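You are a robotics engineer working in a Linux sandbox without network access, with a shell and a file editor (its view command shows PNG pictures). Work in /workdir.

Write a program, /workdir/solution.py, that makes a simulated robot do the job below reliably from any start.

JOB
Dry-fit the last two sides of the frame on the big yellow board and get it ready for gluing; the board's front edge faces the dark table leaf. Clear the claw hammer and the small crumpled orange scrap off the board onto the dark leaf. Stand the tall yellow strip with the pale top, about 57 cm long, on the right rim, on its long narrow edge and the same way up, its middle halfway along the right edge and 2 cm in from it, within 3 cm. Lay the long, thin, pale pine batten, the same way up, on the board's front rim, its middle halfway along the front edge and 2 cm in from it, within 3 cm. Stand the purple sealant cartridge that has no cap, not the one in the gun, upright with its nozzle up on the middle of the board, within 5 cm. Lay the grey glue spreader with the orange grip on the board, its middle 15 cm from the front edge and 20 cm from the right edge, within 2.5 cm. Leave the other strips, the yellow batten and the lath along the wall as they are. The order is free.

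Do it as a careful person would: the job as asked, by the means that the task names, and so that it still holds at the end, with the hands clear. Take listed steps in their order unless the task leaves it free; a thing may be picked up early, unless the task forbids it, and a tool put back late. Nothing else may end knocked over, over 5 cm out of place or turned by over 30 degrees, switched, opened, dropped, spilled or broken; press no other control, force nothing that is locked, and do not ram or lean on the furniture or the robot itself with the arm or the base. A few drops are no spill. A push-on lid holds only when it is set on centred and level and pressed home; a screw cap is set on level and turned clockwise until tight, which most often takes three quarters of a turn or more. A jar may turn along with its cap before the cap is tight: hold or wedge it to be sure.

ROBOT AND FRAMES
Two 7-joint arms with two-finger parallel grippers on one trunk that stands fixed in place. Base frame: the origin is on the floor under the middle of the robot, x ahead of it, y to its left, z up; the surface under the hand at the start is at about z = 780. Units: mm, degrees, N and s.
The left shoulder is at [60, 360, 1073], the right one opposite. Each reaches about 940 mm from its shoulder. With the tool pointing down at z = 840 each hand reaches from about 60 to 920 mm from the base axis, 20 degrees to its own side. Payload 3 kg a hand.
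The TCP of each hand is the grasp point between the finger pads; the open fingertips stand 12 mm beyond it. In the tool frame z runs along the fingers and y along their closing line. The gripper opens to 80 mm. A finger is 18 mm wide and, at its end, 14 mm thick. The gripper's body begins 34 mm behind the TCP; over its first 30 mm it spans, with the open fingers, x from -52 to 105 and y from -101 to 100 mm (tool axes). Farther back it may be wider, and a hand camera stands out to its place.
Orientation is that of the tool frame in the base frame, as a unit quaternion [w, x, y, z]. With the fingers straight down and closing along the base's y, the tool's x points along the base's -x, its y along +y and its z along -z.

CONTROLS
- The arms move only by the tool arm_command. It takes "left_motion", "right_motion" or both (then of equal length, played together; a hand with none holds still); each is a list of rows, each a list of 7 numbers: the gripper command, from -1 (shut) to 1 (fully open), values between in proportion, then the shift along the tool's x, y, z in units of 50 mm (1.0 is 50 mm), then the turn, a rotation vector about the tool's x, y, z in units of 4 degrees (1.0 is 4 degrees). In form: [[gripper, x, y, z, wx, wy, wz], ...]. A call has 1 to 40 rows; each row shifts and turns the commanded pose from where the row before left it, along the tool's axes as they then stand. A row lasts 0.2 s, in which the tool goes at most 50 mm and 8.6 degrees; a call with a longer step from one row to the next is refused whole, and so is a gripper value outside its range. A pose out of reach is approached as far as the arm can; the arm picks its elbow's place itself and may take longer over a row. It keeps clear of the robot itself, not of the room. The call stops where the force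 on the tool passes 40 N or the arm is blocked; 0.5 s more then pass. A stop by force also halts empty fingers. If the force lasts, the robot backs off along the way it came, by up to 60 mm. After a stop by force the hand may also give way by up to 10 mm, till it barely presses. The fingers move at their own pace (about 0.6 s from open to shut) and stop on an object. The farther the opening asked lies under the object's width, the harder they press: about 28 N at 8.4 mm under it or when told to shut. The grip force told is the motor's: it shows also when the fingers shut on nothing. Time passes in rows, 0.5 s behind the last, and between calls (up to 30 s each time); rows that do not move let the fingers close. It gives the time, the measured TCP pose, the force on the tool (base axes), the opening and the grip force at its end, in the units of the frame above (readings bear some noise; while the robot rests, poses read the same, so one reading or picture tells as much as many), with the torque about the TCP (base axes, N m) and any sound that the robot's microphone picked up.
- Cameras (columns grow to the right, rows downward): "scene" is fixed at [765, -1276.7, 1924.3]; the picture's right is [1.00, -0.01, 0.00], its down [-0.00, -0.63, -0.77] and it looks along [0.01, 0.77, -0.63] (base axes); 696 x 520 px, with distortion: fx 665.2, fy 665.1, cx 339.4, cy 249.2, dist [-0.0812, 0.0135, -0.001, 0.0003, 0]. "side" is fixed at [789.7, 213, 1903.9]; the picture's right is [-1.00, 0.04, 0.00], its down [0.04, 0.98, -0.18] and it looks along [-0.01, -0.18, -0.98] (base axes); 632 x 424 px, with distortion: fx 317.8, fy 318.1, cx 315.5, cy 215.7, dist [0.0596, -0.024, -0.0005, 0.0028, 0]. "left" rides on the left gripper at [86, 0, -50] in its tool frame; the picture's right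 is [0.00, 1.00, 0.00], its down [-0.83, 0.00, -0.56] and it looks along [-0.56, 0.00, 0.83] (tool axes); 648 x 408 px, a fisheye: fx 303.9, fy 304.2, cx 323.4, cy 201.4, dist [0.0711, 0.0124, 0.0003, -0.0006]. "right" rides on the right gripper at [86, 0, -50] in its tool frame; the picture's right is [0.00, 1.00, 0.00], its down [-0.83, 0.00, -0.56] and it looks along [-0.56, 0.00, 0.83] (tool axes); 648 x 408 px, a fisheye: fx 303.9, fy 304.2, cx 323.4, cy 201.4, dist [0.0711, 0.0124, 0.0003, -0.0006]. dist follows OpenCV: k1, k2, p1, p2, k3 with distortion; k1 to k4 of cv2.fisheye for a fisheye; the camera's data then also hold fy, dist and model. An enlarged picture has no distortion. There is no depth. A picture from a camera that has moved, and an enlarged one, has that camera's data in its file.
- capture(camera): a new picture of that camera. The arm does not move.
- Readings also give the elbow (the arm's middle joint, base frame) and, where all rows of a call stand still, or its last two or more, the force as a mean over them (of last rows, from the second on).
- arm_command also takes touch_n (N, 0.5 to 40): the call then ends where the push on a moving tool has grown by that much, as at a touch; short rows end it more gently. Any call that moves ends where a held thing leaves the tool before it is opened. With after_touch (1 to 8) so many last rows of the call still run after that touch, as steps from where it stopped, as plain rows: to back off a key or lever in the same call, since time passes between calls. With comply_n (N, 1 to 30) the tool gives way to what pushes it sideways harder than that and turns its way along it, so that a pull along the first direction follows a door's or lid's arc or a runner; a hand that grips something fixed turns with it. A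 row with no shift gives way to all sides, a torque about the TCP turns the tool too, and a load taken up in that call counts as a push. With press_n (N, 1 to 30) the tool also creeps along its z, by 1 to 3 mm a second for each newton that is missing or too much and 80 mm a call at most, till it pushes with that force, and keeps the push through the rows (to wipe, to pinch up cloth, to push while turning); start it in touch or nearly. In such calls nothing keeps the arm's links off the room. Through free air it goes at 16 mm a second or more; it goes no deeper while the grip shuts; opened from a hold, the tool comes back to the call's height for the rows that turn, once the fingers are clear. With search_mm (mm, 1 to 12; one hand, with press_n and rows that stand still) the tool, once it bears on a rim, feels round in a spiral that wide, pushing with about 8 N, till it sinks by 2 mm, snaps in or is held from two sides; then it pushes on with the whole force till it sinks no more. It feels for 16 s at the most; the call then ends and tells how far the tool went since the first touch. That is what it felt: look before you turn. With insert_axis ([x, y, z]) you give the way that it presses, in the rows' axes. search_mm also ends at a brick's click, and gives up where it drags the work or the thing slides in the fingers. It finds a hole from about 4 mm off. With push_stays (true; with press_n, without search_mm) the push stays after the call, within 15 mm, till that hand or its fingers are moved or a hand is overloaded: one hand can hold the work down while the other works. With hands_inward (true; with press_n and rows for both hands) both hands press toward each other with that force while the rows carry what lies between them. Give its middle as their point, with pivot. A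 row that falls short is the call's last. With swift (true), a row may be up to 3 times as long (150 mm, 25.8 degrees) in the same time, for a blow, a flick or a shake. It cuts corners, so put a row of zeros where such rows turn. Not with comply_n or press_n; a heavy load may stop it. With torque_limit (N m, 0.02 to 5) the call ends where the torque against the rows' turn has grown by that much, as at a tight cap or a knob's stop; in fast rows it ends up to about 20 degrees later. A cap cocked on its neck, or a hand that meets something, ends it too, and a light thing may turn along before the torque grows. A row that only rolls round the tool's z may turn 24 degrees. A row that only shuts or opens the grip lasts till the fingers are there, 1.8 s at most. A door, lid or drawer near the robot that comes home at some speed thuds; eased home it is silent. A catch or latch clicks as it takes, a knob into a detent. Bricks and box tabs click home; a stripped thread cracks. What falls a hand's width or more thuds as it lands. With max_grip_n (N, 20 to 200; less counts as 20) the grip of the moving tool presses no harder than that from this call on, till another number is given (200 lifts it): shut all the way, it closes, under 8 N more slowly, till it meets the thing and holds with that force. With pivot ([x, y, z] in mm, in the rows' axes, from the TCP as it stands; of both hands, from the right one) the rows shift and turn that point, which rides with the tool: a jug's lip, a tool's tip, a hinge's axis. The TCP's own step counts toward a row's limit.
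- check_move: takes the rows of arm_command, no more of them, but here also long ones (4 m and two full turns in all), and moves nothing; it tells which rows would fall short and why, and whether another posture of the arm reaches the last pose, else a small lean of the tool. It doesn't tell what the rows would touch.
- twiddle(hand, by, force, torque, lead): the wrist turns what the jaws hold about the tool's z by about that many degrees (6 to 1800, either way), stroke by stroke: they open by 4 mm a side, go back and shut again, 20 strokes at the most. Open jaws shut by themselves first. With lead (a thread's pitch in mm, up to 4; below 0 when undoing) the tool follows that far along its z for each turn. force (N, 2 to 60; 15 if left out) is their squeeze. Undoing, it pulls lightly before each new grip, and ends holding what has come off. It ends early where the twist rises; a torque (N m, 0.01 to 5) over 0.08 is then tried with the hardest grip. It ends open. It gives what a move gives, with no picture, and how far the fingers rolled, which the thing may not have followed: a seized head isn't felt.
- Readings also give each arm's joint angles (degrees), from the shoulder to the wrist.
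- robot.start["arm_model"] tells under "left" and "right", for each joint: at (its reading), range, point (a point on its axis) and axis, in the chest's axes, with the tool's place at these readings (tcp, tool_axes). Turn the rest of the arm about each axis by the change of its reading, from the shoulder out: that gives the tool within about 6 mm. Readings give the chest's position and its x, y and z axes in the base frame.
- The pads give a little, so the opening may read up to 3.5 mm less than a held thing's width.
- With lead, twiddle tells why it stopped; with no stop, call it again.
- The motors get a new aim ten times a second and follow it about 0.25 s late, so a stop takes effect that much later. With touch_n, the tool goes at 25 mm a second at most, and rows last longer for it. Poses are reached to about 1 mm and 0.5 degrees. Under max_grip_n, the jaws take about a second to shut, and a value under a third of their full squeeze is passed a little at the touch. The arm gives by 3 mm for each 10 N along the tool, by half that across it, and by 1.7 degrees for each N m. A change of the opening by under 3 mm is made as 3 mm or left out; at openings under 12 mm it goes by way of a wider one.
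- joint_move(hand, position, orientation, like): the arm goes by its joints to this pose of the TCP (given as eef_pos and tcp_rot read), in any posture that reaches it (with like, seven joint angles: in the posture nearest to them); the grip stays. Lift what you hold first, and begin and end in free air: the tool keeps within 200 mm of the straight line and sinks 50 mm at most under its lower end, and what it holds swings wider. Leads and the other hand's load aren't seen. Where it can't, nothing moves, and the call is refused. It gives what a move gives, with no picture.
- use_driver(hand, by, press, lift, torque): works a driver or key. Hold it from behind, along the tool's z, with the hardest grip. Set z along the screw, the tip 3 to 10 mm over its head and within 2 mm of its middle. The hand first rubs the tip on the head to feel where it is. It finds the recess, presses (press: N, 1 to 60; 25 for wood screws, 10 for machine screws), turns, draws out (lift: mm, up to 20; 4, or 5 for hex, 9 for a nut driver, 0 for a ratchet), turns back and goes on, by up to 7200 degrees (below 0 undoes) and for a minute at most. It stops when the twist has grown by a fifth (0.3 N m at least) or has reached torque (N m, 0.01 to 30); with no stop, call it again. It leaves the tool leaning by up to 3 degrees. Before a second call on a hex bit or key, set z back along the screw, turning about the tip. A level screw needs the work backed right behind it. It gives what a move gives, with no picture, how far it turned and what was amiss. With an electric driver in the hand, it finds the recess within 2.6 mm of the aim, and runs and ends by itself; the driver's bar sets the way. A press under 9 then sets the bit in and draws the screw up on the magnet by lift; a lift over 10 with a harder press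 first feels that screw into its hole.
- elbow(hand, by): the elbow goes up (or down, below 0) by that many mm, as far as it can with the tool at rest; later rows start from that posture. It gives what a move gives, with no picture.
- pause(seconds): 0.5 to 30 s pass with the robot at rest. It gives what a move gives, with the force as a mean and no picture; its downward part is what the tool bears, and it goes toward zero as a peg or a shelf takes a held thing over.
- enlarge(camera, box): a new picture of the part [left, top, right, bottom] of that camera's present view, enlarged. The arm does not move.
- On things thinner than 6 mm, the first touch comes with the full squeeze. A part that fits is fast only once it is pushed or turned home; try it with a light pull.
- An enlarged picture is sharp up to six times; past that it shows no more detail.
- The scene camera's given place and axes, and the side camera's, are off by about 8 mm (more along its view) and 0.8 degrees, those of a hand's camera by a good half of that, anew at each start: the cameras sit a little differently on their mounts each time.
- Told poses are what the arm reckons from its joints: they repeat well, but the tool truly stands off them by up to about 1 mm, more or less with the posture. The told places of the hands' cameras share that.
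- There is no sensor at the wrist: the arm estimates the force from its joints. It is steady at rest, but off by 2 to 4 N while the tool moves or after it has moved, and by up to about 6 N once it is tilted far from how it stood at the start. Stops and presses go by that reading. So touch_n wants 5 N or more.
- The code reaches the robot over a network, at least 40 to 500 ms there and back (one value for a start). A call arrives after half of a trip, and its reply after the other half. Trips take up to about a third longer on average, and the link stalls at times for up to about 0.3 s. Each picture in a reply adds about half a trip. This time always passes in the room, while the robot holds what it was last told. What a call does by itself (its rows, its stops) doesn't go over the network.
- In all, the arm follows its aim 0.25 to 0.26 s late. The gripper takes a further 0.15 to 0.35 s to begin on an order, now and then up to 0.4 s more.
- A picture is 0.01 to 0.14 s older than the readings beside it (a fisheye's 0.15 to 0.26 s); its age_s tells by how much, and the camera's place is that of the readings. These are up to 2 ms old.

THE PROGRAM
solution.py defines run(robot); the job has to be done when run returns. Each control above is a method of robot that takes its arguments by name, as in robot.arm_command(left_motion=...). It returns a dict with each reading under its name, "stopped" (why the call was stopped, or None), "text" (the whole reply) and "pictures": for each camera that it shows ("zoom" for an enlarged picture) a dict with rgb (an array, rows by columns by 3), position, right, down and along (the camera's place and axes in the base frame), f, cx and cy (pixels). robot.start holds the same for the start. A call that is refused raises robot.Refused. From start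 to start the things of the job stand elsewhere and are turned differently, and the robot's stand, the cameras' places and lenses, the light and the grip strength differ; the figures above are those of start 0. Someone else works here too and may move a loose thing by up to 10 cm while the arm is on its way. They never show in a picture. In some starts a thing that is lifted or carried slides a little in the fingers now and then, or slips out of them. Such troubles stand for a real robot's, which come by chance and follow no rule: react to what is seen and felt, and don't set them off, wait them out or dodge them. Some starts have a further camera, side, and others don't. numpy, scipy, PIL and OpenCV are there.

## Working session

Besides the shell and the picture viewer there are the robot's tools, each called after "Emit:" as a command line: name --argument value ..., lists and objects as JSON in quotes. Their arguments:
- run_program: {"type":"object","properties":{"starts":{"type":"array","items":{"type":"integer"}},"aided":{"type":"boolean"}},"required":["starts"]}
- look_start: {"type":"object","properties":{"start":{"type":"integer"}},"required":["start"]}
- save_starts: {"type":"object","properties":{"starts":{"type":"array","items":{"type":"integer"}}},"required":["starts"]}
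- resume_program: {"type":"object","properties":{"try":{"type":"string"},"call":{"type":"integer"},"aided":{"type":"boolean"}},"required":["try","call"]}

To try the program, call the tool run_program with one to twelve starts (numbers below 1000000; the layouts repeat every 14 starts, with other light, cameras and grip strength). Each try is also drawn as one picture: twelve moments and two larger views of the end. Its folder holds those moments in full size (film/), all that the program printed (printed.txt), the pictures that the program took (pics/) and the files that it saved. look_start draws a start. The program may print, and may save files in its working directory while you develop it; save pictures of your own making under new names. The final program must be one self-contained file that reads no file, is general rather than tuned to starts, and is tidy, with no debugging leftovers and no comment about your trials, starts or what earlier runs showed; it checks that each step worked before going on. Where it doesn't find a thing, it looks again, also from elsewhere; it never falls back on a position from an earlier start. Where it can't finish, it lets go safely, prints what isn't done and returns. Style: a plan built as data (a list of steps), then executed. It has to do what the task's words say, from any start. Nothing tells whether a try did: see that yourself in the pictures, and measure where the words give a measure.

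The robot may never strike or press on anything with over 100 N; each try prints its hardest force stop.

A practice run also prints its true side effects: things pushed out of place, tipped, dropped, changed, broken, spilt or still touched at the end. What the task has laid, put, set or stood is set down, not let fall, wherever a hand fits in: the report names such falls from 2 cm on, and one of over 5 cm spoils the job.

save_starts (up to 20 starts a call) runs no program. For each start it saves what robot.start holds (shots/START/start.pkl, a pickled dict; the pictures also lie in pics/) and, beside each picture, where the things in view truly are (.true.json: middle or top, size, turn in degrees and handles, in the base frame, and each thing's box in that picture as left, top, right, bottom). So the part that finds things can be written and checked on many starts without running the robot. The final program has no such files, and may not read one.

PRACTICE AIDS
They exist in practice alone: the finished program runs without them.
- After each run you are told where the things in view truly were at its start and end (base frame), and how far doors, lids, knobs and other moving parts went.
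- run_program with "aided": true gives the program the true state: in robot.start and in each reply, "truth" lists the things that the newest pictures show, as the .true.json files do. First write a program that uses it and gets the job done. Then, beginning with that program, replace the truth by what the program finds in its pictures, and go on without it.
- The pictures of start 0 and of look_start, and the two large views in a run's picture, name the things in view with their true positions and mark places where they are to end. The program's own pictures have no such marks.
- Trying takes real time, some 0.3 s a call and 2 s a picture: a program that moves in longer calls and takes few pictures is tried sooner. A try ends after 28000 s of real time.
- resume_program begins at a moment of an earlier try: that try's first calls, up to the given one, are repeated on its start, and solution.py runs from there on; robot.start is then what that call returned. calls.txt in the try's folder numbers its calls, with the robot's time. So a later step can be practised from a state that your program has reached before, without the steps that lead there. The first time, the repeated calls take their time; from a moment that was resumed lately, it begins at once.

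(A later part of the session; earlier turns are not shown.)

View /tmp/a.png

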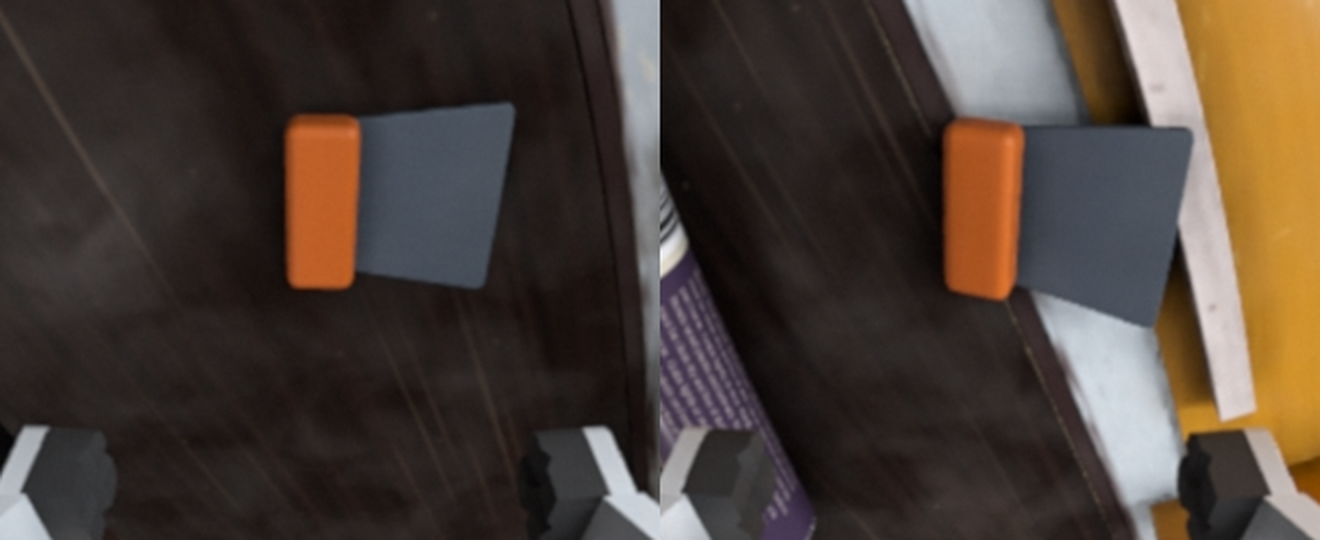

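```bash
cd /workdir && ls dev runs | head -100 && wc -l dev/p*.py && cat dev/mk.sh dev/fk.sh && cat dev/p1_head.py
```

```text
dev:
base.py
cam.py
cv.py
data.py
e1.py
e2.py
e3.py
e4.py
fake.py
fk.sh
log.txt
mk.sh
mk_aided.sh
neg.py
old
p1_head.py
p2_arms.py
p3_aided.py
p3_eyes.py
p4_plan.py
p5_job.py
p6_debug.py
p7_inject.py
pv.py
reg.py
sheet.py
show.sh
sum.sh
t1.py
t2.py
t3.py
t4.py
t5.py
t6.py
t7.py
t8.py
t9.py
truth.py
vis.py

runs:
003_start7
004_start0
005_start0
006_start0
007_start0
008_start0
009_start0
009_start1
010_start0
010_start2
010_start3
010_start4
011_start11
011_start15
011_start22
011_start5
011_start7
012_start100
012_start101
013_start102
013_start103
013_start104
013_start105
014_start102
014_start105
015_start106
015_start107
015_start108
015_start109
016_start110
016_start111
016_start113
016_start119
017_start119
018_start119
019_start120
019_start121
019_start122
019_start123
019_start124
019_start133
020_start124
021_start124
022_start140
022_start141
022_start142
022_start143
022_start144
022_start145
022_start147
022_start148
022_start149
022_start150
022_start152
022_start153
023_start150
024_start150
025_start262158
  248 dev/p1_head.py
  195 dev/p2_arms.py
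   46 dev/p3_aided.py
  302 dev/p3_eyes.py
  306 dev/p4_plan.py
  211 dev/p5_job.py
  101 dev/p6_debug.py
   18 dev/p7_inject.py
    6 dev/pv.py
 1433 total
cd /workdir; cat dev/p1_head.py dev/p2_arms.py dev/p3_eyes.py dev/p4_plan.py dev/p5_job.py > solution.py
[ "$1" = debug ] && cat dev/p6_debug.py >> solution.py
python -m pyflakes solution.py 2>/dev/null | head; python -c "import ast;ast.parse(open('/workdir/solution.py').read())"; wc -l solution.py
cd /workdir/dev; (python fake.py 0 1 2 3 4 5 6 > /tmp/f1.txt 2>&1 &  python fake.py 7 8 9 10 11 12 13 > /tmp/f2.txt 2>&1; wait); cat /tmp/f1.txt /tmp/f2.txt | sed -E 's/\[[^]]*\]//g; s/Place.*//; s/ [0-4]\.[0-9]s//' | tr -d "'(),"| awk '/^start/{printf "\n%s:",$2; next}{printf " | %s",$0}' | tr -s ' ' | sed 's/cartridge/car/g; s/hammer/ham/; s/spreader/spr/g; s/right/R/g; s/left/L/g; s/ off / o/g; s/| car relay 0.0 R 2 3 o85//'
"""Dry-fit the last two sides of the frame on the yellow board and get it ready for gluing.

PLAN lists the steps. Each step is a closed loop: look for the thing, stop if it is at its goal,
else choose a hand, a grip and a route, carry it there and look again. A thing that no one hand
can take all the way is set down between the arms and gripped anew. Units: mm, degrees, N.
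"""
import contextlib
import itertools
from dataclasses import dataclass, replace
from typing import NamedTuple

import cv2
import numpy as np
from scipy.optimize import least_squares
from scipy.spatial.transform import Rotation

TABLE_Z = 780.0
BOARD_Z = TABLE_Z + 4.0
BOARD_DEPTH, BOARD_WIDTH = 523.0, 801.0
FRONT, RIGHT = -BOARD_DEPTH / 2, -BOARD_WIDTH / 2     # edges in the board's frame
LEAF_WIDTH, LEAF_SEAM = 257.0, 15.0                   # a dark seam joins the leaf to the bench
HANDS = ("left", "right")
SIDE = {"left": 1, "right": -1}


# ---------------------------------------------------------------- geometry

def heading(angle):
    return np.array([np.cos(np.radians(angle)), np.sin(np.radians(angle))])


def bearing(vector):
    return float(np.degrees(np.arctan2(vector[1], vector[0])))


def wrap(angle, period=360.0):
    return (angle + period / 2) % period - period / 2


def unit(vector):
    return vector / max(np.linalg.norm(vector), 1e-9)


class Place(NamedTuple):
    """A frame on the table: its origin and the direction of its first axis."""
    x: float
    y: float
    yaw: float

    @property
    def xy(self):
        return np.array([self.x, self.y])

    @property
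    def axes(self):
        return np.array([heading(self.yaw), heading(self.yaw + 90)])

    def to_base(self, points):
        return self.xy + np.asarray(points, float) @ self.axes

    def to_own(self, points):
        return (np.asarray(points, float) - self.xy) @ self.axes.T

    def at(self, u, v, turn=0.0):
        return Place(*self.to_base([u, v]), self.yaw + turn)


class Pose(NamedTuple):
    """A hand's TCP. With tilt 0 the fingers point down and the camera is on the side opposite to
    yaw; tilt leans the fingers toward yaw. Yaw is not wrapped: it tells how the wrist is wound."""
    x: float
    y: float
    z: float
    yaw: float
    tilt: float

    @property
    def xyz(self):
        return np.array(self[:3])

    @property
    def rotation(self):
        (cy, sy), (ct, st) = heading(self.yaw), heading(self.tilt)
        return np.array([[-cy * ct, -sy, cy * st], [-sy * ct, cy, sy * st], [-st, 0.0, -ct]])

    def shifted(self, dx=0.0, dy=0.0, dz=0.0):
        return self._replace(x=self.x + dx, y=self.y + dy, z=self.z + dz)


def subdivide(poses, step, turn):
    """The poses after the first one, with more between them: at most step and turn apart."""
    fine = []
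    for a, b in zip(poses, poses[1:]):
        change = np.subtract(b, a)
        count = int(np.ceil(max(np.linalg.norm(change[:3]) / step, np.hypot(*change[3:]) / turn, 1)))
        fine += [Pose(*(a + change * (i + 1) / count)) for i in range(count)]
    return fine


def gaps(movers, obstacles):
    """The room that columns (x, y, radius, bottom) leave to each of the columns (x, y, radius, top)."""
    a, b = movers[:, None], obstacles[None]
    beside = np.hypot(a[..., 0] - b[..., 0], a[..., 1] - b[..., 1]) - a[..., 2] - b[..., 2]
    return np.maximum(beside, a[..., 3] - b[..., 3]).min(0)


def gap(movers, obstacles):
    return float(gaps(movers, obstacles).min(initial=np.inf))


def bar(start, end, radius):
    """Discs (u, v, radius) that fill a bar."""
    count = int(np.hypot(*np.subtract(end, start)) / max(radius, 12)) + 2
    return [(*point, radius) for point in np.linspace(start, end, count)]


# ---------------------------------------------------------------- the things

TINTS = {   # of log red, green and blue
    "pale": lambda red, green, blue: blue,
    "white": lambda red, green, blue: (red + blue) / 2,
    "black": lambda red, green, blue: 0.5 * np.maximum(blue - red, -0.3) - np.minimum(red, 4.7),
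    "cool": lambda red, green, blue: blue - red,
    "purple": lambda red, green, blue: np.maximum(np.minimum(red + 0.1, blue) - green, -0.05),
    "orange": lambda red, green, blue: np.minimum(red - green, 1.2 * (green - blue)),
}


class Part(NamedTuple):
    """A rectangle of a thing that stands out in a tint from both its sides, along one axis or both."""
    tint: str
    contrast: float          # a modest contrast in that tint
    middle: tuple
    size: tuple
    weight: float = 1.0
    axes: tuple = (1,)


@dataclass(frozen=True, eq=False)
class Thing:
    """A thing as it lies, in its own frame; the fingers close across its first axis."""
    name: str
    discs: list              # its footprint
    height: float
    seen_at: float           # the height of its parts
    parts: tuple             # how it looks from above, the main part first
    grip_at: tuple           # the best point to hold it
    grip_shifts: tuple       # other points along its axis, each with how much worse it is
    grip_z: float            # the TCP's height over its underside
    tilts: tuple
    opening: float
    held: tuple              # the openings that mean it is held
    period: int = 360        # the turn after which it is the same again
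    skews: tuple = (0,)      # how far the hand may be turned against it

    @property
    def extent(self):
        return max(np.hypot(u, v) + radius for u, v, radius in self.discs)

    def columns(self, place, z):
        discs = np.array(self.discs)
        return np.column_stack([place.to_base(discs[:, :2]), discs[:, 2], np.full(len(discs), z)])


HAMMER = Thing(
    "hammer", bar((-142, 0), (130, 0), 14) + bar((138, -50), (138, 45), 18), height=33, seen_at=18,
    parts=(Part("black", 0.15, (-25, 0), (264, 23), 0.6), Part("pale", 0.2, (141, 5), (25, 100), 0.4, (0,))),
    grip_at=(88, 0), grip_shifts=((0, 0), (-12, 2), (10, 2), (-30, 6)), grip_z=15,
    tilts=(0, -15, 15, -30), opening=64, held=(18, 36))
SCRAP = Thing(
    "scrap", [(0, 0, 23)], height=10, seen_at=4, parts=(),
    grip_at=(0, 0), grip_shifts=((0, 0), (-5, 2), (5, 2), (-9, 5), (9, 5), (-13, 9), (13, 9)), grip_z=0,
    tilts=(0, -15, -25, -35, -40, -45), opening=60, held=(-5, 45), period=180,
    skews=(0, -15, 15, -30, 30, -45, 45, -65, 65, 90))
STRIP = Thing(
    "strip", bar((-278, 0), (278, 0), 7), height=48, seen_at=43,
    parts=(Part("pale", 0.15, (0, 0), (570, 13), 0.75), Part("white", 0.08, (80, 0), (124, 10), 0.25, (0, 1))),
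    grip_at=(0, 0), grip_shifts=tuple((s, abs(s) / 12) for s in range(-90, 91, 15)), grip_z=28,
    tilts=(0, -10, -20), opening=50, held=(8, 18), period=180)
BATTEN = Thing(
    "batten", bar((-297, 0), (297, 0), 8), height=18, seen_at=16,
    parts=(Part("pale", 0.2, (0, 0), (610, 15)),),
    grip_at=(0, 0), grip_shifts=tuple((s, abs(s) / 20) for s in range(-180, 181, 20)), grip_z=14,
    tilts=(0, -12, -24), opening=50, held=(9, 20), period=180)
CARTRIDGE = Thing(
    "cartridge", bar((-87, 0), (87, 0), 24) + bar((115, 0), (200, 0), 8), height=47, seen_at=31,
    parts=(Part("purple", 0.06, (-2, 0), (216, 46), 0.75), Part("white", 0.1, (150, 0), (80, 13), 0.25)),
    grip_at=(30, 0), grip_shifts=((0, 0), (15, 2), (30, 5), (45, 9)), grip_z=27,
    tilts=(0, -8, -15), opening=66, held=(40, 51))
SPREADER = Thing(
    "spreader", bar((-20, 24), (20, 24), 13) + bar((-10, -6), (10, -6), 22) + bar((-27, -27), (27, -27), 11),
    height=14, seen_at=7,
    parts=(Part("orange", 0.12, (0, 23), (58, 22), 0.6), Part("cool", 0.05, (0, -11), (52, 42), 0.4, (0,))),
    grip_at=(0, 24), grip_shifts=((0, 0),), grip_z=16,
    tilts=(0, -15, 15, -30), opening=50, held=(12, 28))
CARTRIDGE_BASE, CARTRIDGE_RADIUS = -110.0, 23.5
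STANDING = replace(CARTRIDGE, discs=[(0, 0, 50)], height=330)    # the upright cartridge, with room around it
THINGS = (STRIP, BATTEN, HAMMER, CARTRIDGE, SPREADER, SCRAP)     # each is looked for knowing those before it


# ---------------------------------------------------------------- the plan

class OnLeaf(NamedTuple):
    """Anywhere on the dark leaf, best at this y of the base frame, turned in one of these ways."""
    y: float
    turns: tuple


class OnBoard(NamedTuple):
    """With its middle at a point of the board's frame; turn None leaves the direction free."""
    u: float
    v: float
    turn: float
    within: float


class Upright(NamedTuple):
    """Standing on its base at a point of the board's frame."""
    u: float
    v: float
    within: float


class Step(NamedTuple):
    text: str
    thing: Thing
    goal: tuple


ANY_TURN = tuple(range(0, 360, 30))
CLEAR_HAMMER = Step("clear the hammer onto the leaf", HAMMER, OnLeaf(420, (90, 270)))
CLEAR_SCRAP = Step("clear the scrap onto the leaf", SCRAP, OnLeaf(690, ANY_TURN))
LAY_BATTEN = Step("lay the batten on the front rim", BATTEN, OnBoard(FRONT + 22, 0, 90, 15))
STAND_STRIP = Step("stand the strip on the right rim", STRIP, OnBoard(0, RIGHT + 24, 0, 14))
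LAY_SPREADER = Step("lay the spreader on the board", SPREADER, OnBoard(FRONT + 150, RIGHT + 200, None, 12))
LOOK_OVER = [CLEAR_SCRAP, CLEAR_HAMMER, LAY_BATTEN, STAND_STRIP, LAY_SPREADER]     # a step that holds costs one look
PLAN = [
    CLEAR_HAMMER,
    Step("take the cartridge away from the right rim", CARTRIDGE, OnLeaf(100, (270,))),
    Step("set the strip aside, so that it and the batten need not cross", STRIP, OnBoard(30, 238, -30, 25)),
    CLEAR_SCRAP,
    LAY_BATTEN,
    STAND_STRIP,
    LAY_SPREADER,
    *LOOK_OVER,
    Step("stand the cartridge on the middle of the board", CARTRIDGE, Upright(0, 0, 35)),
    *LOOK_OVER,
]
```

```bash
cd /workdir && cat dev/p2_arms.py
```

```text
# ---------------------------------------------------------------- the arms

UPPER_ARM, FOREARM, FOREARM_BEND = 326.6, 392.8, 12.1
WRIST_BEHIND, WRIST_ASIDE = 207.0, 88.0
CAMERA_IN_TOOL = np.array([86.0, 0.0, -50.0])
TRAVEL_Z = TABLE_Z + 150
HAND_BALLS = np.array([(0, y, -55, 21) for y in range(-80, 81, 20)]
                      + [(-36, 0, -60, 19), (95, 0, -68, 21), (0, 0, -140, 46)], float)


class Trouble(Exception):
    """A move did not go as planned; the step looks again and starts over."""


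class Arms:
    """Moves the hands along lists of poses and tells which poses they can take."""

    def __init__(self, robot):
        self.robot = robot
        self.reading = robot.start
        self.opening, self.busy = dict.fromkeys(HANDS, 80.0), None
        self.tall = np.zeros((0, 4))        # columns that reach above the travel height
        self.shoulder, self.roll_range, self.aim = {}, {}, {}
        for hand in HANDS:
            model = robot.start["arm_model"][hand]
            self.shoulder[hand] = np.add(robot.start["chest position"], model["point"][0])
            self.roll_range[hand] = model["range"][6]
            roll = SIDE[hand] * self.reading[hand + "_joint angles"][6]
            self.aim[hand] = Pose(0, 0, 0, roll, 0)

    def width(self, hand):
        return self.reading[hand + "_width"]

    def frame(self, hand):
        w, x, y, z = self.reading[hand + "_tcp_rot"]
        return np.array(self.reading[hand + "_eef_pos"]), Rotation.from_quat([x, y, z, w]).as_matrix()

    def pose(self, hand):
        position, rotation = self.frame(hand)
        last = self.aim[hand].yaw
        yaw = last + wrap(bearing(rotation[:, 1]) - 90 - last)
        return Pose(*position, yaw, bearing((-rotation[2, 2], -rotation[2, 0])))

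    def outward(self, hand, xy):
        return bearing(np.asarray(xy) - self.shoulder[hand][:2])

    def nearest_first(self, xy):
        """The hands, first the one that is best placed to look at a point."""
        return sorted(HANDS, key=lambda hand: np.linalg.norm(xy - self.shoulder[hand][:2]) - 120 * (hand == self.busy))

    def posture(self, hand, pose):
        """The wrist's place, how far it is from full stretch, and its bend and roll, elbow up."""
        rotation = pose.rotation
        axis = rotation[:, 2]
        behind = pose.xyz - WRIST_BEHIND * axis - self.shoulder[hand]
        forearm = out = unit(np.array([behind[0], behind[1], 0.0]))
        for _ in range(5):
            aside = unit(forearm - (forearm @ axis) * axis)
            wrist = behind - WRIST_ASIDE * (aside if aside @ out > -0.3 else -aside)
            span = np.linalg.norm(wrist)
            cosine = (span ** 2 + FOREARM ** 2 - UPPER_ARM ** 2) / (2 * span * FOREARM)
            dip = np.degrees(np.arccos(np.clip(cosine, -1, 1)) - np.arcsin(wrist[2] / span)) + FOREARM_BEND
            level, drop = heading(dip)
            forearm = np.array([*(level * unit(wrist[:2])), -drop])
        bend = np.degrees(np.arccos(np.clip(forearm @ axis, -1, 1))) * (1 if aside @ out > -0.3 else -1)
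        wound = pose.yaw - bearing(out)
        roll = wound + wrap(-bearing((-aside @ rotation[:, 0], aside @ rotation[:, 1])) - wound)
        return wrist + self.shoulder[hand], UPPER_ARM + FOREARM - span, bend, SIDE[hand] * roll

    def windings(self, hand, pose, slack=8.0):
        """The pose in each winding of the wrist that the arm can take with that much reach to spare."""
        if np.linalg.norm(pose.xyz - self.shoulder[hand]) > UPPER_ARM + FOREARM + WRIST_BEHIND + 20:
            return []
        _, spare, bend, roll = self.posture(hand, pose)
        low, high = self.roll_range[hand]
        turns = [360 * (count - round(pose.yaw / 360)) for count in (-1, 0, 1)]
        return [pose._replace(yaw=pose.yaw + turn) for turn in turns
                if slack <= spare < 460 and 12 < bend < 150 and low + 12 < roll + SIDE[hand] * turn < high - 12]

    def can_take(self, hand, pose, slack=8.0):
        return pose in self.windings(hand, pose, slack)

    def columns(self, hand, pose, opening):
        """The fingers, hand and wrist as columns (x, y, radius, bottom)."""
        fingers = [(0, s * (opening / 2 + 7), 4, 9) for s in (-1, 1)]
        balls = np.vstack([fingers, HAND_BALLS])
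        centres = np.vstack([pose.xyz + balls[:, :3] @ pose.rotation.T, self.posture(hand, pose)[0]])
        radii = np.append(balls[:, 3], 62)
        return np.column_stack([centres[:, :2], radii, centres[:, 2] - radii])

    def passes(self, hand, pose):
        return gap(self.columns(hand, pose, 80), self.tall) > 20

    def _rows(self, hand, poses, step, turn):
        position, rotation = self.frame(hand)
        grip = self.opening[hand] / 40 - 1
        rows = []
        for pose in subdivide([self.pose(hand), *poses], step, turn):
            shift = rotation.T @ (pose.xyz - position)
            twist = Rotation.from_matrix(rotation.T @ pose.rotation).as_rotvec(degrees=True)
            rows.append([float(value) for value in (grip, *shift / 50, *twist / 4)])
            position, rotation = pose.xyz, pose.rotation
        return rows

    def confirms(self, hand, poses):
        """Whether the robot itself finds the whole way in reach."""
        try:
            reply = self.robot.check_move(**{hand + "_motion": self._rows(hand, poses, 900, 35)})
        except self.robot.Refused:
            return False
        return "fall short" not in reply["text"]

    def _command(self, hand, rows, **options):
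        try:
            self.reading = self.robot.arm_command(**{hand + "_motion": rows}, **options)
        except self.robot.Refused as refusal:
            raise Trouble(f"a move was refused: {refusal}") from None
        return self.reading["stopped"]

    def move(self, hand, *poses, step=45.0, turn=7.5, **options):
        """Goes through the poses; returns why it stopped early, or None."""
        poses = subdivide([self.pose(hand), *poses], step * 0.9, turn * 0.9)
        for first in range(0, len(poses), 30):
            part = poses[first:first + 30]
            rows = self._rows(hand, part, step * 1.1, turn * 1.1)
            stopped = self._command(hand, rows[:40], **options)
            self.aim[hand] = part[self.nearest(hand, part)]
            if stopped:
                return stopped
        return None

    def _miss(self, hand, pose):
        position, rotation = self.frame(hand)
        angle = np.degrees(Rotation.from_matrix(rotation.T @ pose.rotation).magnitude())
        return np.linalg.norm(position - pose.xyz) + 2 * angle

    def nearest(self, hand, poses):
        """The index of the pose that the hand is nearest to."""
        return int(np.argmin([self._miss(hand, pose) for pose in poses]))

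    def _expect(self, hand, pose, stopped):
        if stopped or self._miss(hand, pose) > 15:
            raise Trouble(f"the {hand} hand did not arrive ({stopped or 'out of reach'})")

    def go(self, hand, *poses, **options):
        """A move that has to arrive."""
        self._expect(hand, poses[-1], self.move(hand, *poses, **options))

    def grip(self, hand, opening, **options):
        self.opening[hand] = float(np.clip(opening, 0, 80))
        self._command(hand, [[self.opening[hand] / 40 - 1, 0, 0, 0, 0, 0, 0]] * 3, **options)

    def way_to(self, hand, goal):
        """Poses that take an empty hand up, over and down to the goal."""
        start = self.pose(hand)
        high = [pose._replace(z=max(pose.z, TRAVEL_Z)) for pose in (start, goal)]
        over = subdivide(high, 120, 40)
        return [self.eased(hand, pose) for pose in [high[0], *over[:-1]]] + [high[1], goal]

    def eased(self, hand, pose):
        """A pose near this one that the arm can take, clear of what is tall."""
        out = heading(self.outward(hand, pose[:2]))
        shifts = (0, -20, 20, -50, 50, -100, 100) if self.passes(hand, pose) else range(-30, -400, -30)
        for lean, shift in itertools.product((1.0, 0.6, 0.3, 0.0), shifts):
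            eased = pose.shifted(*(shift * out))._replace(tilt=lean * pose.tilt)
            if self.can_take(hand, eased, 2.0) and self.passes(hand, eased):
                return eased
        return pose

    def travel(self, hand, goal):
        """Parks the other hand and takes this one, wide open, to the goal; anew if its upper arm gets twisted."""
        self.park(HANDS[1 - HANDS.index(hand)])
        self.opening[hand], self.busy = 80.0, hand
        stopped = self.move(hand, *self.way_to(hand, goal))
        if abs(self.reading[hand + "_joint angles"][2]) > 80:
            self.park(hand)
            stopped = self.move(hand, *self.way_to(hand, goal))
        self._expect(hand, goal, stopped)

    def park(self, hand):
        """Takes the hand out to its side and untwists the upper arm there."""
        now = self.pose(hand)
        spot = self.shoulder[hand][:2] + (330, 290 * SIDE[hand])
        if np.linalg.norm(now.xyz[:2] - spot) > 30:
            out = self.outward(hand, spot)
            wound = np.clip(SIDE[hand] * (now.yaw - out), -180, 90)
            self.go(hand, *self.way_to(hand, Pose(*spot, TABLE_Z + 280, out + SIDE[hand] * wound, 0)))
        swing, _, twist, elbow, _, bend, roll = self.reading[hand + "_joint angles"]
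        if abs(twist) > 35:
            with contextlib.suppress(self.robot.Refused):
                self.reading = self.robot.joint_move(
                    hand=hand, position=self.reading[hand + "_eef_pos"], orientation=self.reading[hand + "_tcp_rot"],
                    like=[swing + twist, 0, 0, elbow, 0, bend, roll])
```

```bash
cd /workdir && cat dev/p3_eyes.py
```

```text
# ---------------------------------------------------------------- seeing

FINGER_BOXES = [((-12, 37, -10), (12, 58, 15)), ((-14, 40, -36), (14, 72, -6)), ((-21, 0, -70), (21, 104, -31))]
LEAST_SCORE = 0.15


class Picture:
    """A camera's picture as layers: log red, green and blue, and whether the room is seen there."""

    def __init__(self, shot, camera):
        self.shot, self.camera = shot, camera
        self.position = np.array(shot["position"], float)
        self.axes = np.column_stack([shot["right"], shot["down"], shot["along"]])
        rgb = cv2.GaussianBlur(np.asarray(shot["rgb"], np.float32), (3, 3), 0.6)
        self.layers = np.dstack([np.log(rgb + 10), np.ones(rgb.shape[:2], np.float32)])

    def corrected(self, correction):
        """The camera's place and axes after a shift and a turn in its own axes."""
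        turn = Rotation.from_rotvec(correction[3:], degrees=True).as_matrix()
        return self.position + self.axes @ correction[:3], self.axes @ turn

    def pixels(self, points):
        """Column and row of base-frame points, and whether they are in the lens's field."""
        shot = self.shot
        x, y, z = np.moveaxis((points - self.position) @ self.axes, -1, 0)
        k, off_axis = shot.get("dist", np.zeros(5)), np.hypot(x, y) + 1e-9
        angle = np.minimum(np.arctan2(off_axis, z), 1.4)
        if shot.get("model") == "fisheye":
            radius, limit = angle * np.polyval([*k[3::-1], 1], angle ** 2), 1.08
        else:
            radius, limit = np.tan(angle) * np.polyval([k[4], k[1], k[0], 1], np.tan(angle) ** 2), 0.93
        pixels = np.stack([shot["cx"] + shot["f"] * radius * x / off_axis,
                           shot["cy"] + shot.get("fy", shot["f"]) * radius * y / off_axis], -1)
        return pixels.astype(np.float32), angle < limit

    def hide_hand(self, position, rotation):
        """Marks the open fingers and the palm as not seen."""
        hidden = np.zeros(self.layers.shape[:2], np.uint8)
        for (low, high), side in itertools.product(FINGER_BOXES, (1, -1)):
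            box = np.array(list(itertools.product(*np.linspace(low, high, 5).T))) * (1, side, 1)
            outline = cv2.convexHull(self.pixels(position + box @ rotation.T)[0])
            cv2.fillConvexPoly(hidden, outline.astype(np.int32), 1)
        self.layers[..., 3] = 1 - hidden

    def sample(self, points):
        """The layers at a grid of base-frame points."""
        pixels, in_view = self.pixels(points)
        layers = cv2.remap(self.layers, pixels, None, cv2.INTER_LINEAR)
        layers[..., 3] = in_view & (layers[..., 3] > 0.99)
        return layers


def grid(frame, us, vs, z):
    """Base-frame points on a level grid of a frame: rows along its first axis."""
    xy = frame.to_base(np.stack(np.meshgrid(us, vs, indexing="ij"), -1))
    return np.dstack([xy, np.full(xy.shape[:2], z)])


def span(reach, step):
    return step * np.arange(-int(reach / step), int(reach / step) + 1)


def yellowness(layers):
    red, green, blue = np.moveaxis(layers[..., :3], -1, 0)
    return np.float32(np.clip((green - blue - 0.15) / 0.3, 0, 1) * (red > green) * (red > np.log(80)))


def rough_board(pictures, near, reach):
    """Where a rectangle of the board's size covers most yellow and has least of it around."""
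    step, best = 6.0, (0.15 * BOARD_DEPTH * BOARD_WIDTH, None)
    us, vs = span(reach - FRONT + 50, step), span(reach - RIGHT + 50, step)
    sizes = [(int((BOARD_WIDTH + rim) / step) | 1, int((BOARD_DEPTH + rim) / step) | 1) for rim in (0, 70)]
    for turn in span(12, 1.5):
        frame = near.at(0, 0, turn)
        views = [picture.sample(grid(frame, us, vs, BOARD_Z)) for picture in pictures]
        yellow = np.max([yellowness(view) * view[..., 3] for view in views], 0)
        inner, outer = (cv2.boxFilter(yellow, -1, size, normalize=False, borderType=cv2.BORDER_CONSTANT)
                        for size in sizes)
        score = (2 * inner - outer) * step ** 2
        i, j = np.unravel_index(score.argmax(), score.shape)
        if score[i, j] > best[0]:
            best = score[i, j], frame.at(us[i], vs[j])
    return best[1]


def edge_rays(picture, board):
    """Rays, in the camera's axes, to points of the board's front, back and right edges, each with
    that edge's outward direction and its distance from the middle."""
    found = []
    for turn, distance, half in ((180, -FRONT, -RIGHT), (0, -FRONT, -RIGHT), (-90, -RIGHT, -FRONT)):
        points = grid(board.at(0, 0, turn), distance + span(24, 0.5), span(half - 15, 3), BOARD_Z)
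        layers = picture.sample(points)
        warmth = cv2.GaussianBlur(np.exp(layers[..., 0]) - np.exp(layers[..., 2]), (3, 0), 1, sigmaY=2)
        drop = -np.gradient(warmth, axis=0)
        for j, i in enumerate(drop[12:-12].argmax(0) + 12):
            if layers[i - 12:i + 13, j, 3].all() and warmth[i - 12, j] > 60 and abs(warmth[i + 12, j]) < 30:
                found.append([*((points[i, j] - picture.position) @ picture.axes), *heading(turn), distance])
    return np.array(found).reshape(-1, 6)


def fit_board(pictures, board):
    """The board's place and each hand camera's correction that bring all views of its edges together."""
    rays = [edge_rays(picture, board) for picture in pictures]

    def unpack(values):
        return board.at(*values[:3]), dict(zip(HANDS, values[3:].reshape(2, 6)))

    def misfit(values):
        frame, corrections = unpack(values)
        misses = [3 * values[3:] / np.tile([4, 4, 4, 0.4, 0.4, 0.4], 2)]
        for picture, found in zip(pictures, rays):
            position, axes = picture.corrected(corrections[picture.camera])
            ways = found[:, :3] @ axes.T
            points = position[:2] + ways[:, :2] * (BOARD_Z - position[2]) / ways[:, 2:]
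            miss = (frame.to_own(points) * found[:, 3:5]).sum(1) - found[:, 5]
            misses.append(miss / (1 + miss ** 2 / 2) ** 0.35)
        return np.concatenate(misses)

    return unpack(least_squares(misfit, np.zeros(15)).x)


def leaf_edge(pictures, board):
    """Where, in the board's frame, the dark leaf ends and the pale bench begins."""
    us, rise = np.arange(FRONT - 200, FRONT + 1), 0
    for picture in pictures:
        layers = picture.sample(grid(board, us, span(-RIGHT, 10), TABLE_Z))
        rise = rise + ((layers[6:, :, 1] - layers[:-6, :, 1]) * layers[6:, :, 3] * layers[:-6, :, 3]).sum(1)
    return float(us[3 + rise.argmax()]) - LEAF_SEAM


def level_map(picture, frame, reach, step, z, hidden):
    """The picture laid flat at a height around a frame; the columns in hidden count as not seen."""
    ticks = span(reach, step)
    layers = picture.sample(grid(frame, ticks, ticks, z))
    seen, eye = np.ascontiguousarray(layers[..., 3]), picture.position
    for x, y, radius, top in hidden:
        for level in np.linspace(TABLE_Z, top, 3):
            scale = (eye[2] - z) / max(eye[2] - level, 20)
            u, v = frame.to_own(eye[:2] + scale * ((x, y) - eye[:2])) / step + len(ticks) // 2
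            cv2.circle(seen, (round(v), round(u)), round((scale * radius + 3) / step), 0, -1)
    layers[..., 3] = seen
    return layers


def turned(layers, angle, rows, columns):
    """The middle of a level map in a frame that is turned by the angle against the map's."""
    (cosine, sine), middle = heading(angle), layers.shape[0] // 2
    turn = np.array([[cosine, sine], [-sine, cosine]])
    warp = np.column_stack([turn, middle - turn @ (columns, rows)])
    return cv2.warpAffine(layers, warp, (2 * columns + 1, 2 * rows + 1), flags=cv2.INTER_LINEAR | cv2.WARP_INVERSE_MAP)


def mean_along(image, size, axis):
    """The mean over a window of any size, centred on each cell."""
    weights = np.clip(size / 2 + 0.5 - np.abs(span(size / 2 + 0.5, 1)), 0, 1)
    return cv2.filter2D(image, -1, np.expand_dims(weights / weights.sum(), 1 - axis), borderType=cv2.BORDER_CONSTANT)


def mean_around(image, radius):
    ticks = span(radius, 1)
    disc = np.float32(np.hypot(*np.meshgrid(ticks, ticks)) <= radius)
    return cv2.filter2D(image, -1, disc / disc.sum(), borderType=cv2.BORDER_CONSTANT)


def part_score(layers, part, step, any_colour=False):
    """For a thing at each cell of a map, how well this part of it shows; what is not seen counts nothing."""
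    tinted = TINTS[part.tint](*np.moveaxis(layers[..., :3], -1, 0))
    layers = np.dstack([tinted, layers if any_colour else layers[..., 3]])
    scores = []
    for axis in part.axes:
        width, length = part.size[axis], part.size[1 - axis]
        margin = np.clip(width / 4, 4.5, 10)
        inner, outer = mean_along(layers, 0.8 * width / step, axis), mean_along(layers, margin / step, axis)
        offset = round((width / 2 + margin) / step)
        left, right = inner - np.roll(outer, offset, axis), inner - np.roll(outer, -offset, axis)
        seen = (inner[..., -1] > 0.99) & (left[..., -1] < 0.01) & (right[..., -1] < 0.01)
        contrast = np.maximum(np.minimum(left[..., 0], right[..., 0]), 0)
        if any_colour:      # in glare a pale bar may be the darker one
            ridge = np.einsum("ijk,ijk->ij", left[..., 1:4], right[..., 1:4])
            contrast = np.maximum(contrast, np.sqrt(np.clip(ridge, 0, part.contrast ** 2)))
        scores.append(mean_along((contrast / (contrast + part.contrast) - 0.25) * seen, length / step, 1 - axis))
    return part.weight * np.roll(np.min(scores, 0), [-round(offset / step) for offset in part.middle], (0, 1))


class Search(NamedTuple):
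    """A search for a thing in some pictures."""
    thing: Thing
    pictures: list
    hidden: list             # columns of the other things, lest they be taken for it
    bias: object             # what a place adds to the score, as a function of base-frame points

    def match(self, frame, reach, turns, step):
        """The best score of the thing's parts within a reach (along, across) of a frame, and the place."""
        thing = self.thing
        extent = np.abs(np.array(thing.discs)[:, :2]).max(0) + 45
        rows, columns = ((extent + reach) / step).astype(int)
        size = min(np.hypot(*(extent + reach)), thing.extent + 25 + max(reach))
        maps = [level_map(picture, frame, size, step, BOARD_Z + thing.seen_at, self.hidden)
                for picture in self.pictures]
        us, vs = span(reach[0], step), span(reach[1], step)
        window = np.ix_(rows + np.round(us / step).astype(int), columns + np.round(vs / step).astype(int))
        best = -np.inf, frame
        for turn in turns:
            views = [turned(layers, turn, rows, columns) for layers in maps]
            parts = [sum(part_score(view, part, step, any_colour=step <= 1 and part.size[0] > 500) for view in views)
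                     for part in thing.parts]
            score = np.minimum(sum(parts), 7 * parts[0])        # the lesser parts alone do not make the thing
            score = score[window] + self.bias(grid(frame.at(0, 0, turn), us, vs, 0)[..., :2])
            i, j = np.unravel_index(score.argmax(), score.shape)
            if score[i, j] > best[0]:
                best = float(score[i, j]), frame.at(0, 0, turn).at(us[i], vs[j])
        return best

    def shape(self, frame, reach):
        """Tries the thing's parts at every place and turn, coarsely and then finely."""
        thing, width = self.thing, self.thing.parts[0].size[1]
        step, turn = min(width / 3.5, 6), min(np.degrees(0.45 * width / thing.extent), 10)
        turns = np.arange(0, 360 if len(thing.parts) > 1 else 180, turn)
        score, place = self.match(frame, (reach, reach), turns, step)
        return score, self.match(place, (thing.extent / 4 + 10, 8), span(turn, turn / 6), 1.0)[1]

    def creases(self, frame, reach):
        """A small yellow or orange patch full of edges with none around it; its first axis runs along them."""
        step = 1.5
        ticks = span(reach + 50, step)
        cells, score, slopes = grid(frame, ticks, ticks, 0)[..., :2], 0, []
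        for picture in self.pictures:
            layers = level_map(picture, frame, reach + 50, step, BOARD_Z + self.thing.seen_at, self.hidden)
            slope = np.dstack(np.gradient(cv2.GaussianBlur(layers[..., 1], (0, 0), 0.8), step))
            steep = np.linalg.norm(slope, axis=2) + 1e-9
            counts = cv2.erode(layers[..., 3], np.ones((7, 7))) * cv2.dilate(yellowness(layers), np.ones((5, 5)))
            edges = counts * steep ** 2 / (steep ** 2 + 0.018 ** 2)
            beside = mean_around(edges, 12 / step)
            ring = [np.roll(beside, np.round(40 / step * heading(turn)).astype(int), (0, 1)) for turn in ANY_TURN]
            score = score + np.maximum(mean_around(edges, 18 / step) - 0.8 * np.max(ring, 0), 0)
            slopes.append(slope * (edges / steep)[..., None])
        score = np.where(np.linalg.norm(cells - frame.xy, axis=2) < reach, score + self.bias(cells), -np.inf)
        middle, slopes = cells[np.unravel_index(score.argmax(), score.shape)], np.array(slopes)
        for _ in range(3):
            near = np.linalg.norm(cells - middle, axis=2) < 28
            middle = np.average(cells[near], 0, np.linalg.norm(slopes[:, near], axis=2).sum(0) + 1e-6)
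        across = slopes[:, near].reshape(-1, 2)
        return float(score.max()), Place(*middle, frame.yaw + bearing(np.linalg.eigh(across.T @ across)[1][:, 0]))


class Eyes:
    """Takes pictures and finds the board and the things in them."""

    def __init__(self, robot, arms):
        self.robot, self.arms = robot, arms
        self.corrections = dict.fromkeys(HANDS, np.zeros(6))

    def picture(self, hand):
        picture = Picture(self.robot.capture(camera=hand)["pictures"][hand], hand)
        picture.position, picture.axes = picture.corrected(self.corrections[hand])
        picture.hide_hand(*self.arms.frame(hand))
        return picture

    def fixed_pictures(self):
        cameras = [camera for camera in self.robot.start["pictures"] if camera not in HANDS]
        return [Picture(self.robot.capture(camera=camera)["pictures"][camera], camera) for camera in cameras]

    def measure(self, pictures, board):
        """Puts the hand cameras right by the board's edges; returns the board and the leaf's edge."""
        board, self.corrections = fit_board(pictures, board)
        for picture in pictures:
            picture.position, picture.axes = picture.corrected(self.corrections[picture.camera])
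        return board, leaf_edge(pictures, board)

    def search(self, thing, pictures, bench, near):
        def bias(xy):
            far = np.linalg.norm(xy - near.xy, axis=-1) / 5000 if near else 0
            return np.where(bench.may_hold(thing, xy), -far, -np.inf)

        return Search(thing, pictures, bench.columns([other for other in bench.places if other is not thing]), bias)

    def find(self, thing, pictures, bench, near=None):
        """The thing's place, near the given one or anywhere on the bench; None if it does not show."""
        search = self.search(thing, pictures, bench, near)
        frame, reach = (near, 140) if near else (bench.board.at(-150, -100), 620 - thing.extent)
        score, place = search.shape(frame, reach) if thing.parts else search.creases(frame, reach)
        return place if score > LEAST_SCORE else None

    def still_at(self, thing, picture, bench, place):
        """The place, put right by a close picture that may show only a part of the thing; None if it has moved."""
        if thing.extent < 100:
            found = self.find(thing, [picture], bench, place)
        else:
            score, found = self.search(thing, [picture], bench, place).match(place, (70, 16), span(3, 0.5), 1.0)
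            along = found.to_own(place.xy)[0]
            found = found.at(along, 0) if score > LEAST_SCORE and abs(along) < 35 else None
        return found if found and np.linalg.norm(found.xy - place.xy) < 12 else None

    def standing(self, picture, xy, within):
        """Whether the cartridge's purple tube rises over this point."""
        facing = Place(*xy, bearing(xy - picture.position[:2]))
        offsets = span(within + 50, 1)
        points = np.vstack([grid(facing, [0], offsets, BOARD_Z + height) for height in 160 + span(40, 1)])
        score = part_score(picture.sample(points), CARTRIDGE.parts[0]._replace(size=(80, 2 * CARTRIDGE_RADIUS)), 1)
        return score[40, np.abs(offsets) < within].max() > LEAST_SCORE / 3
```

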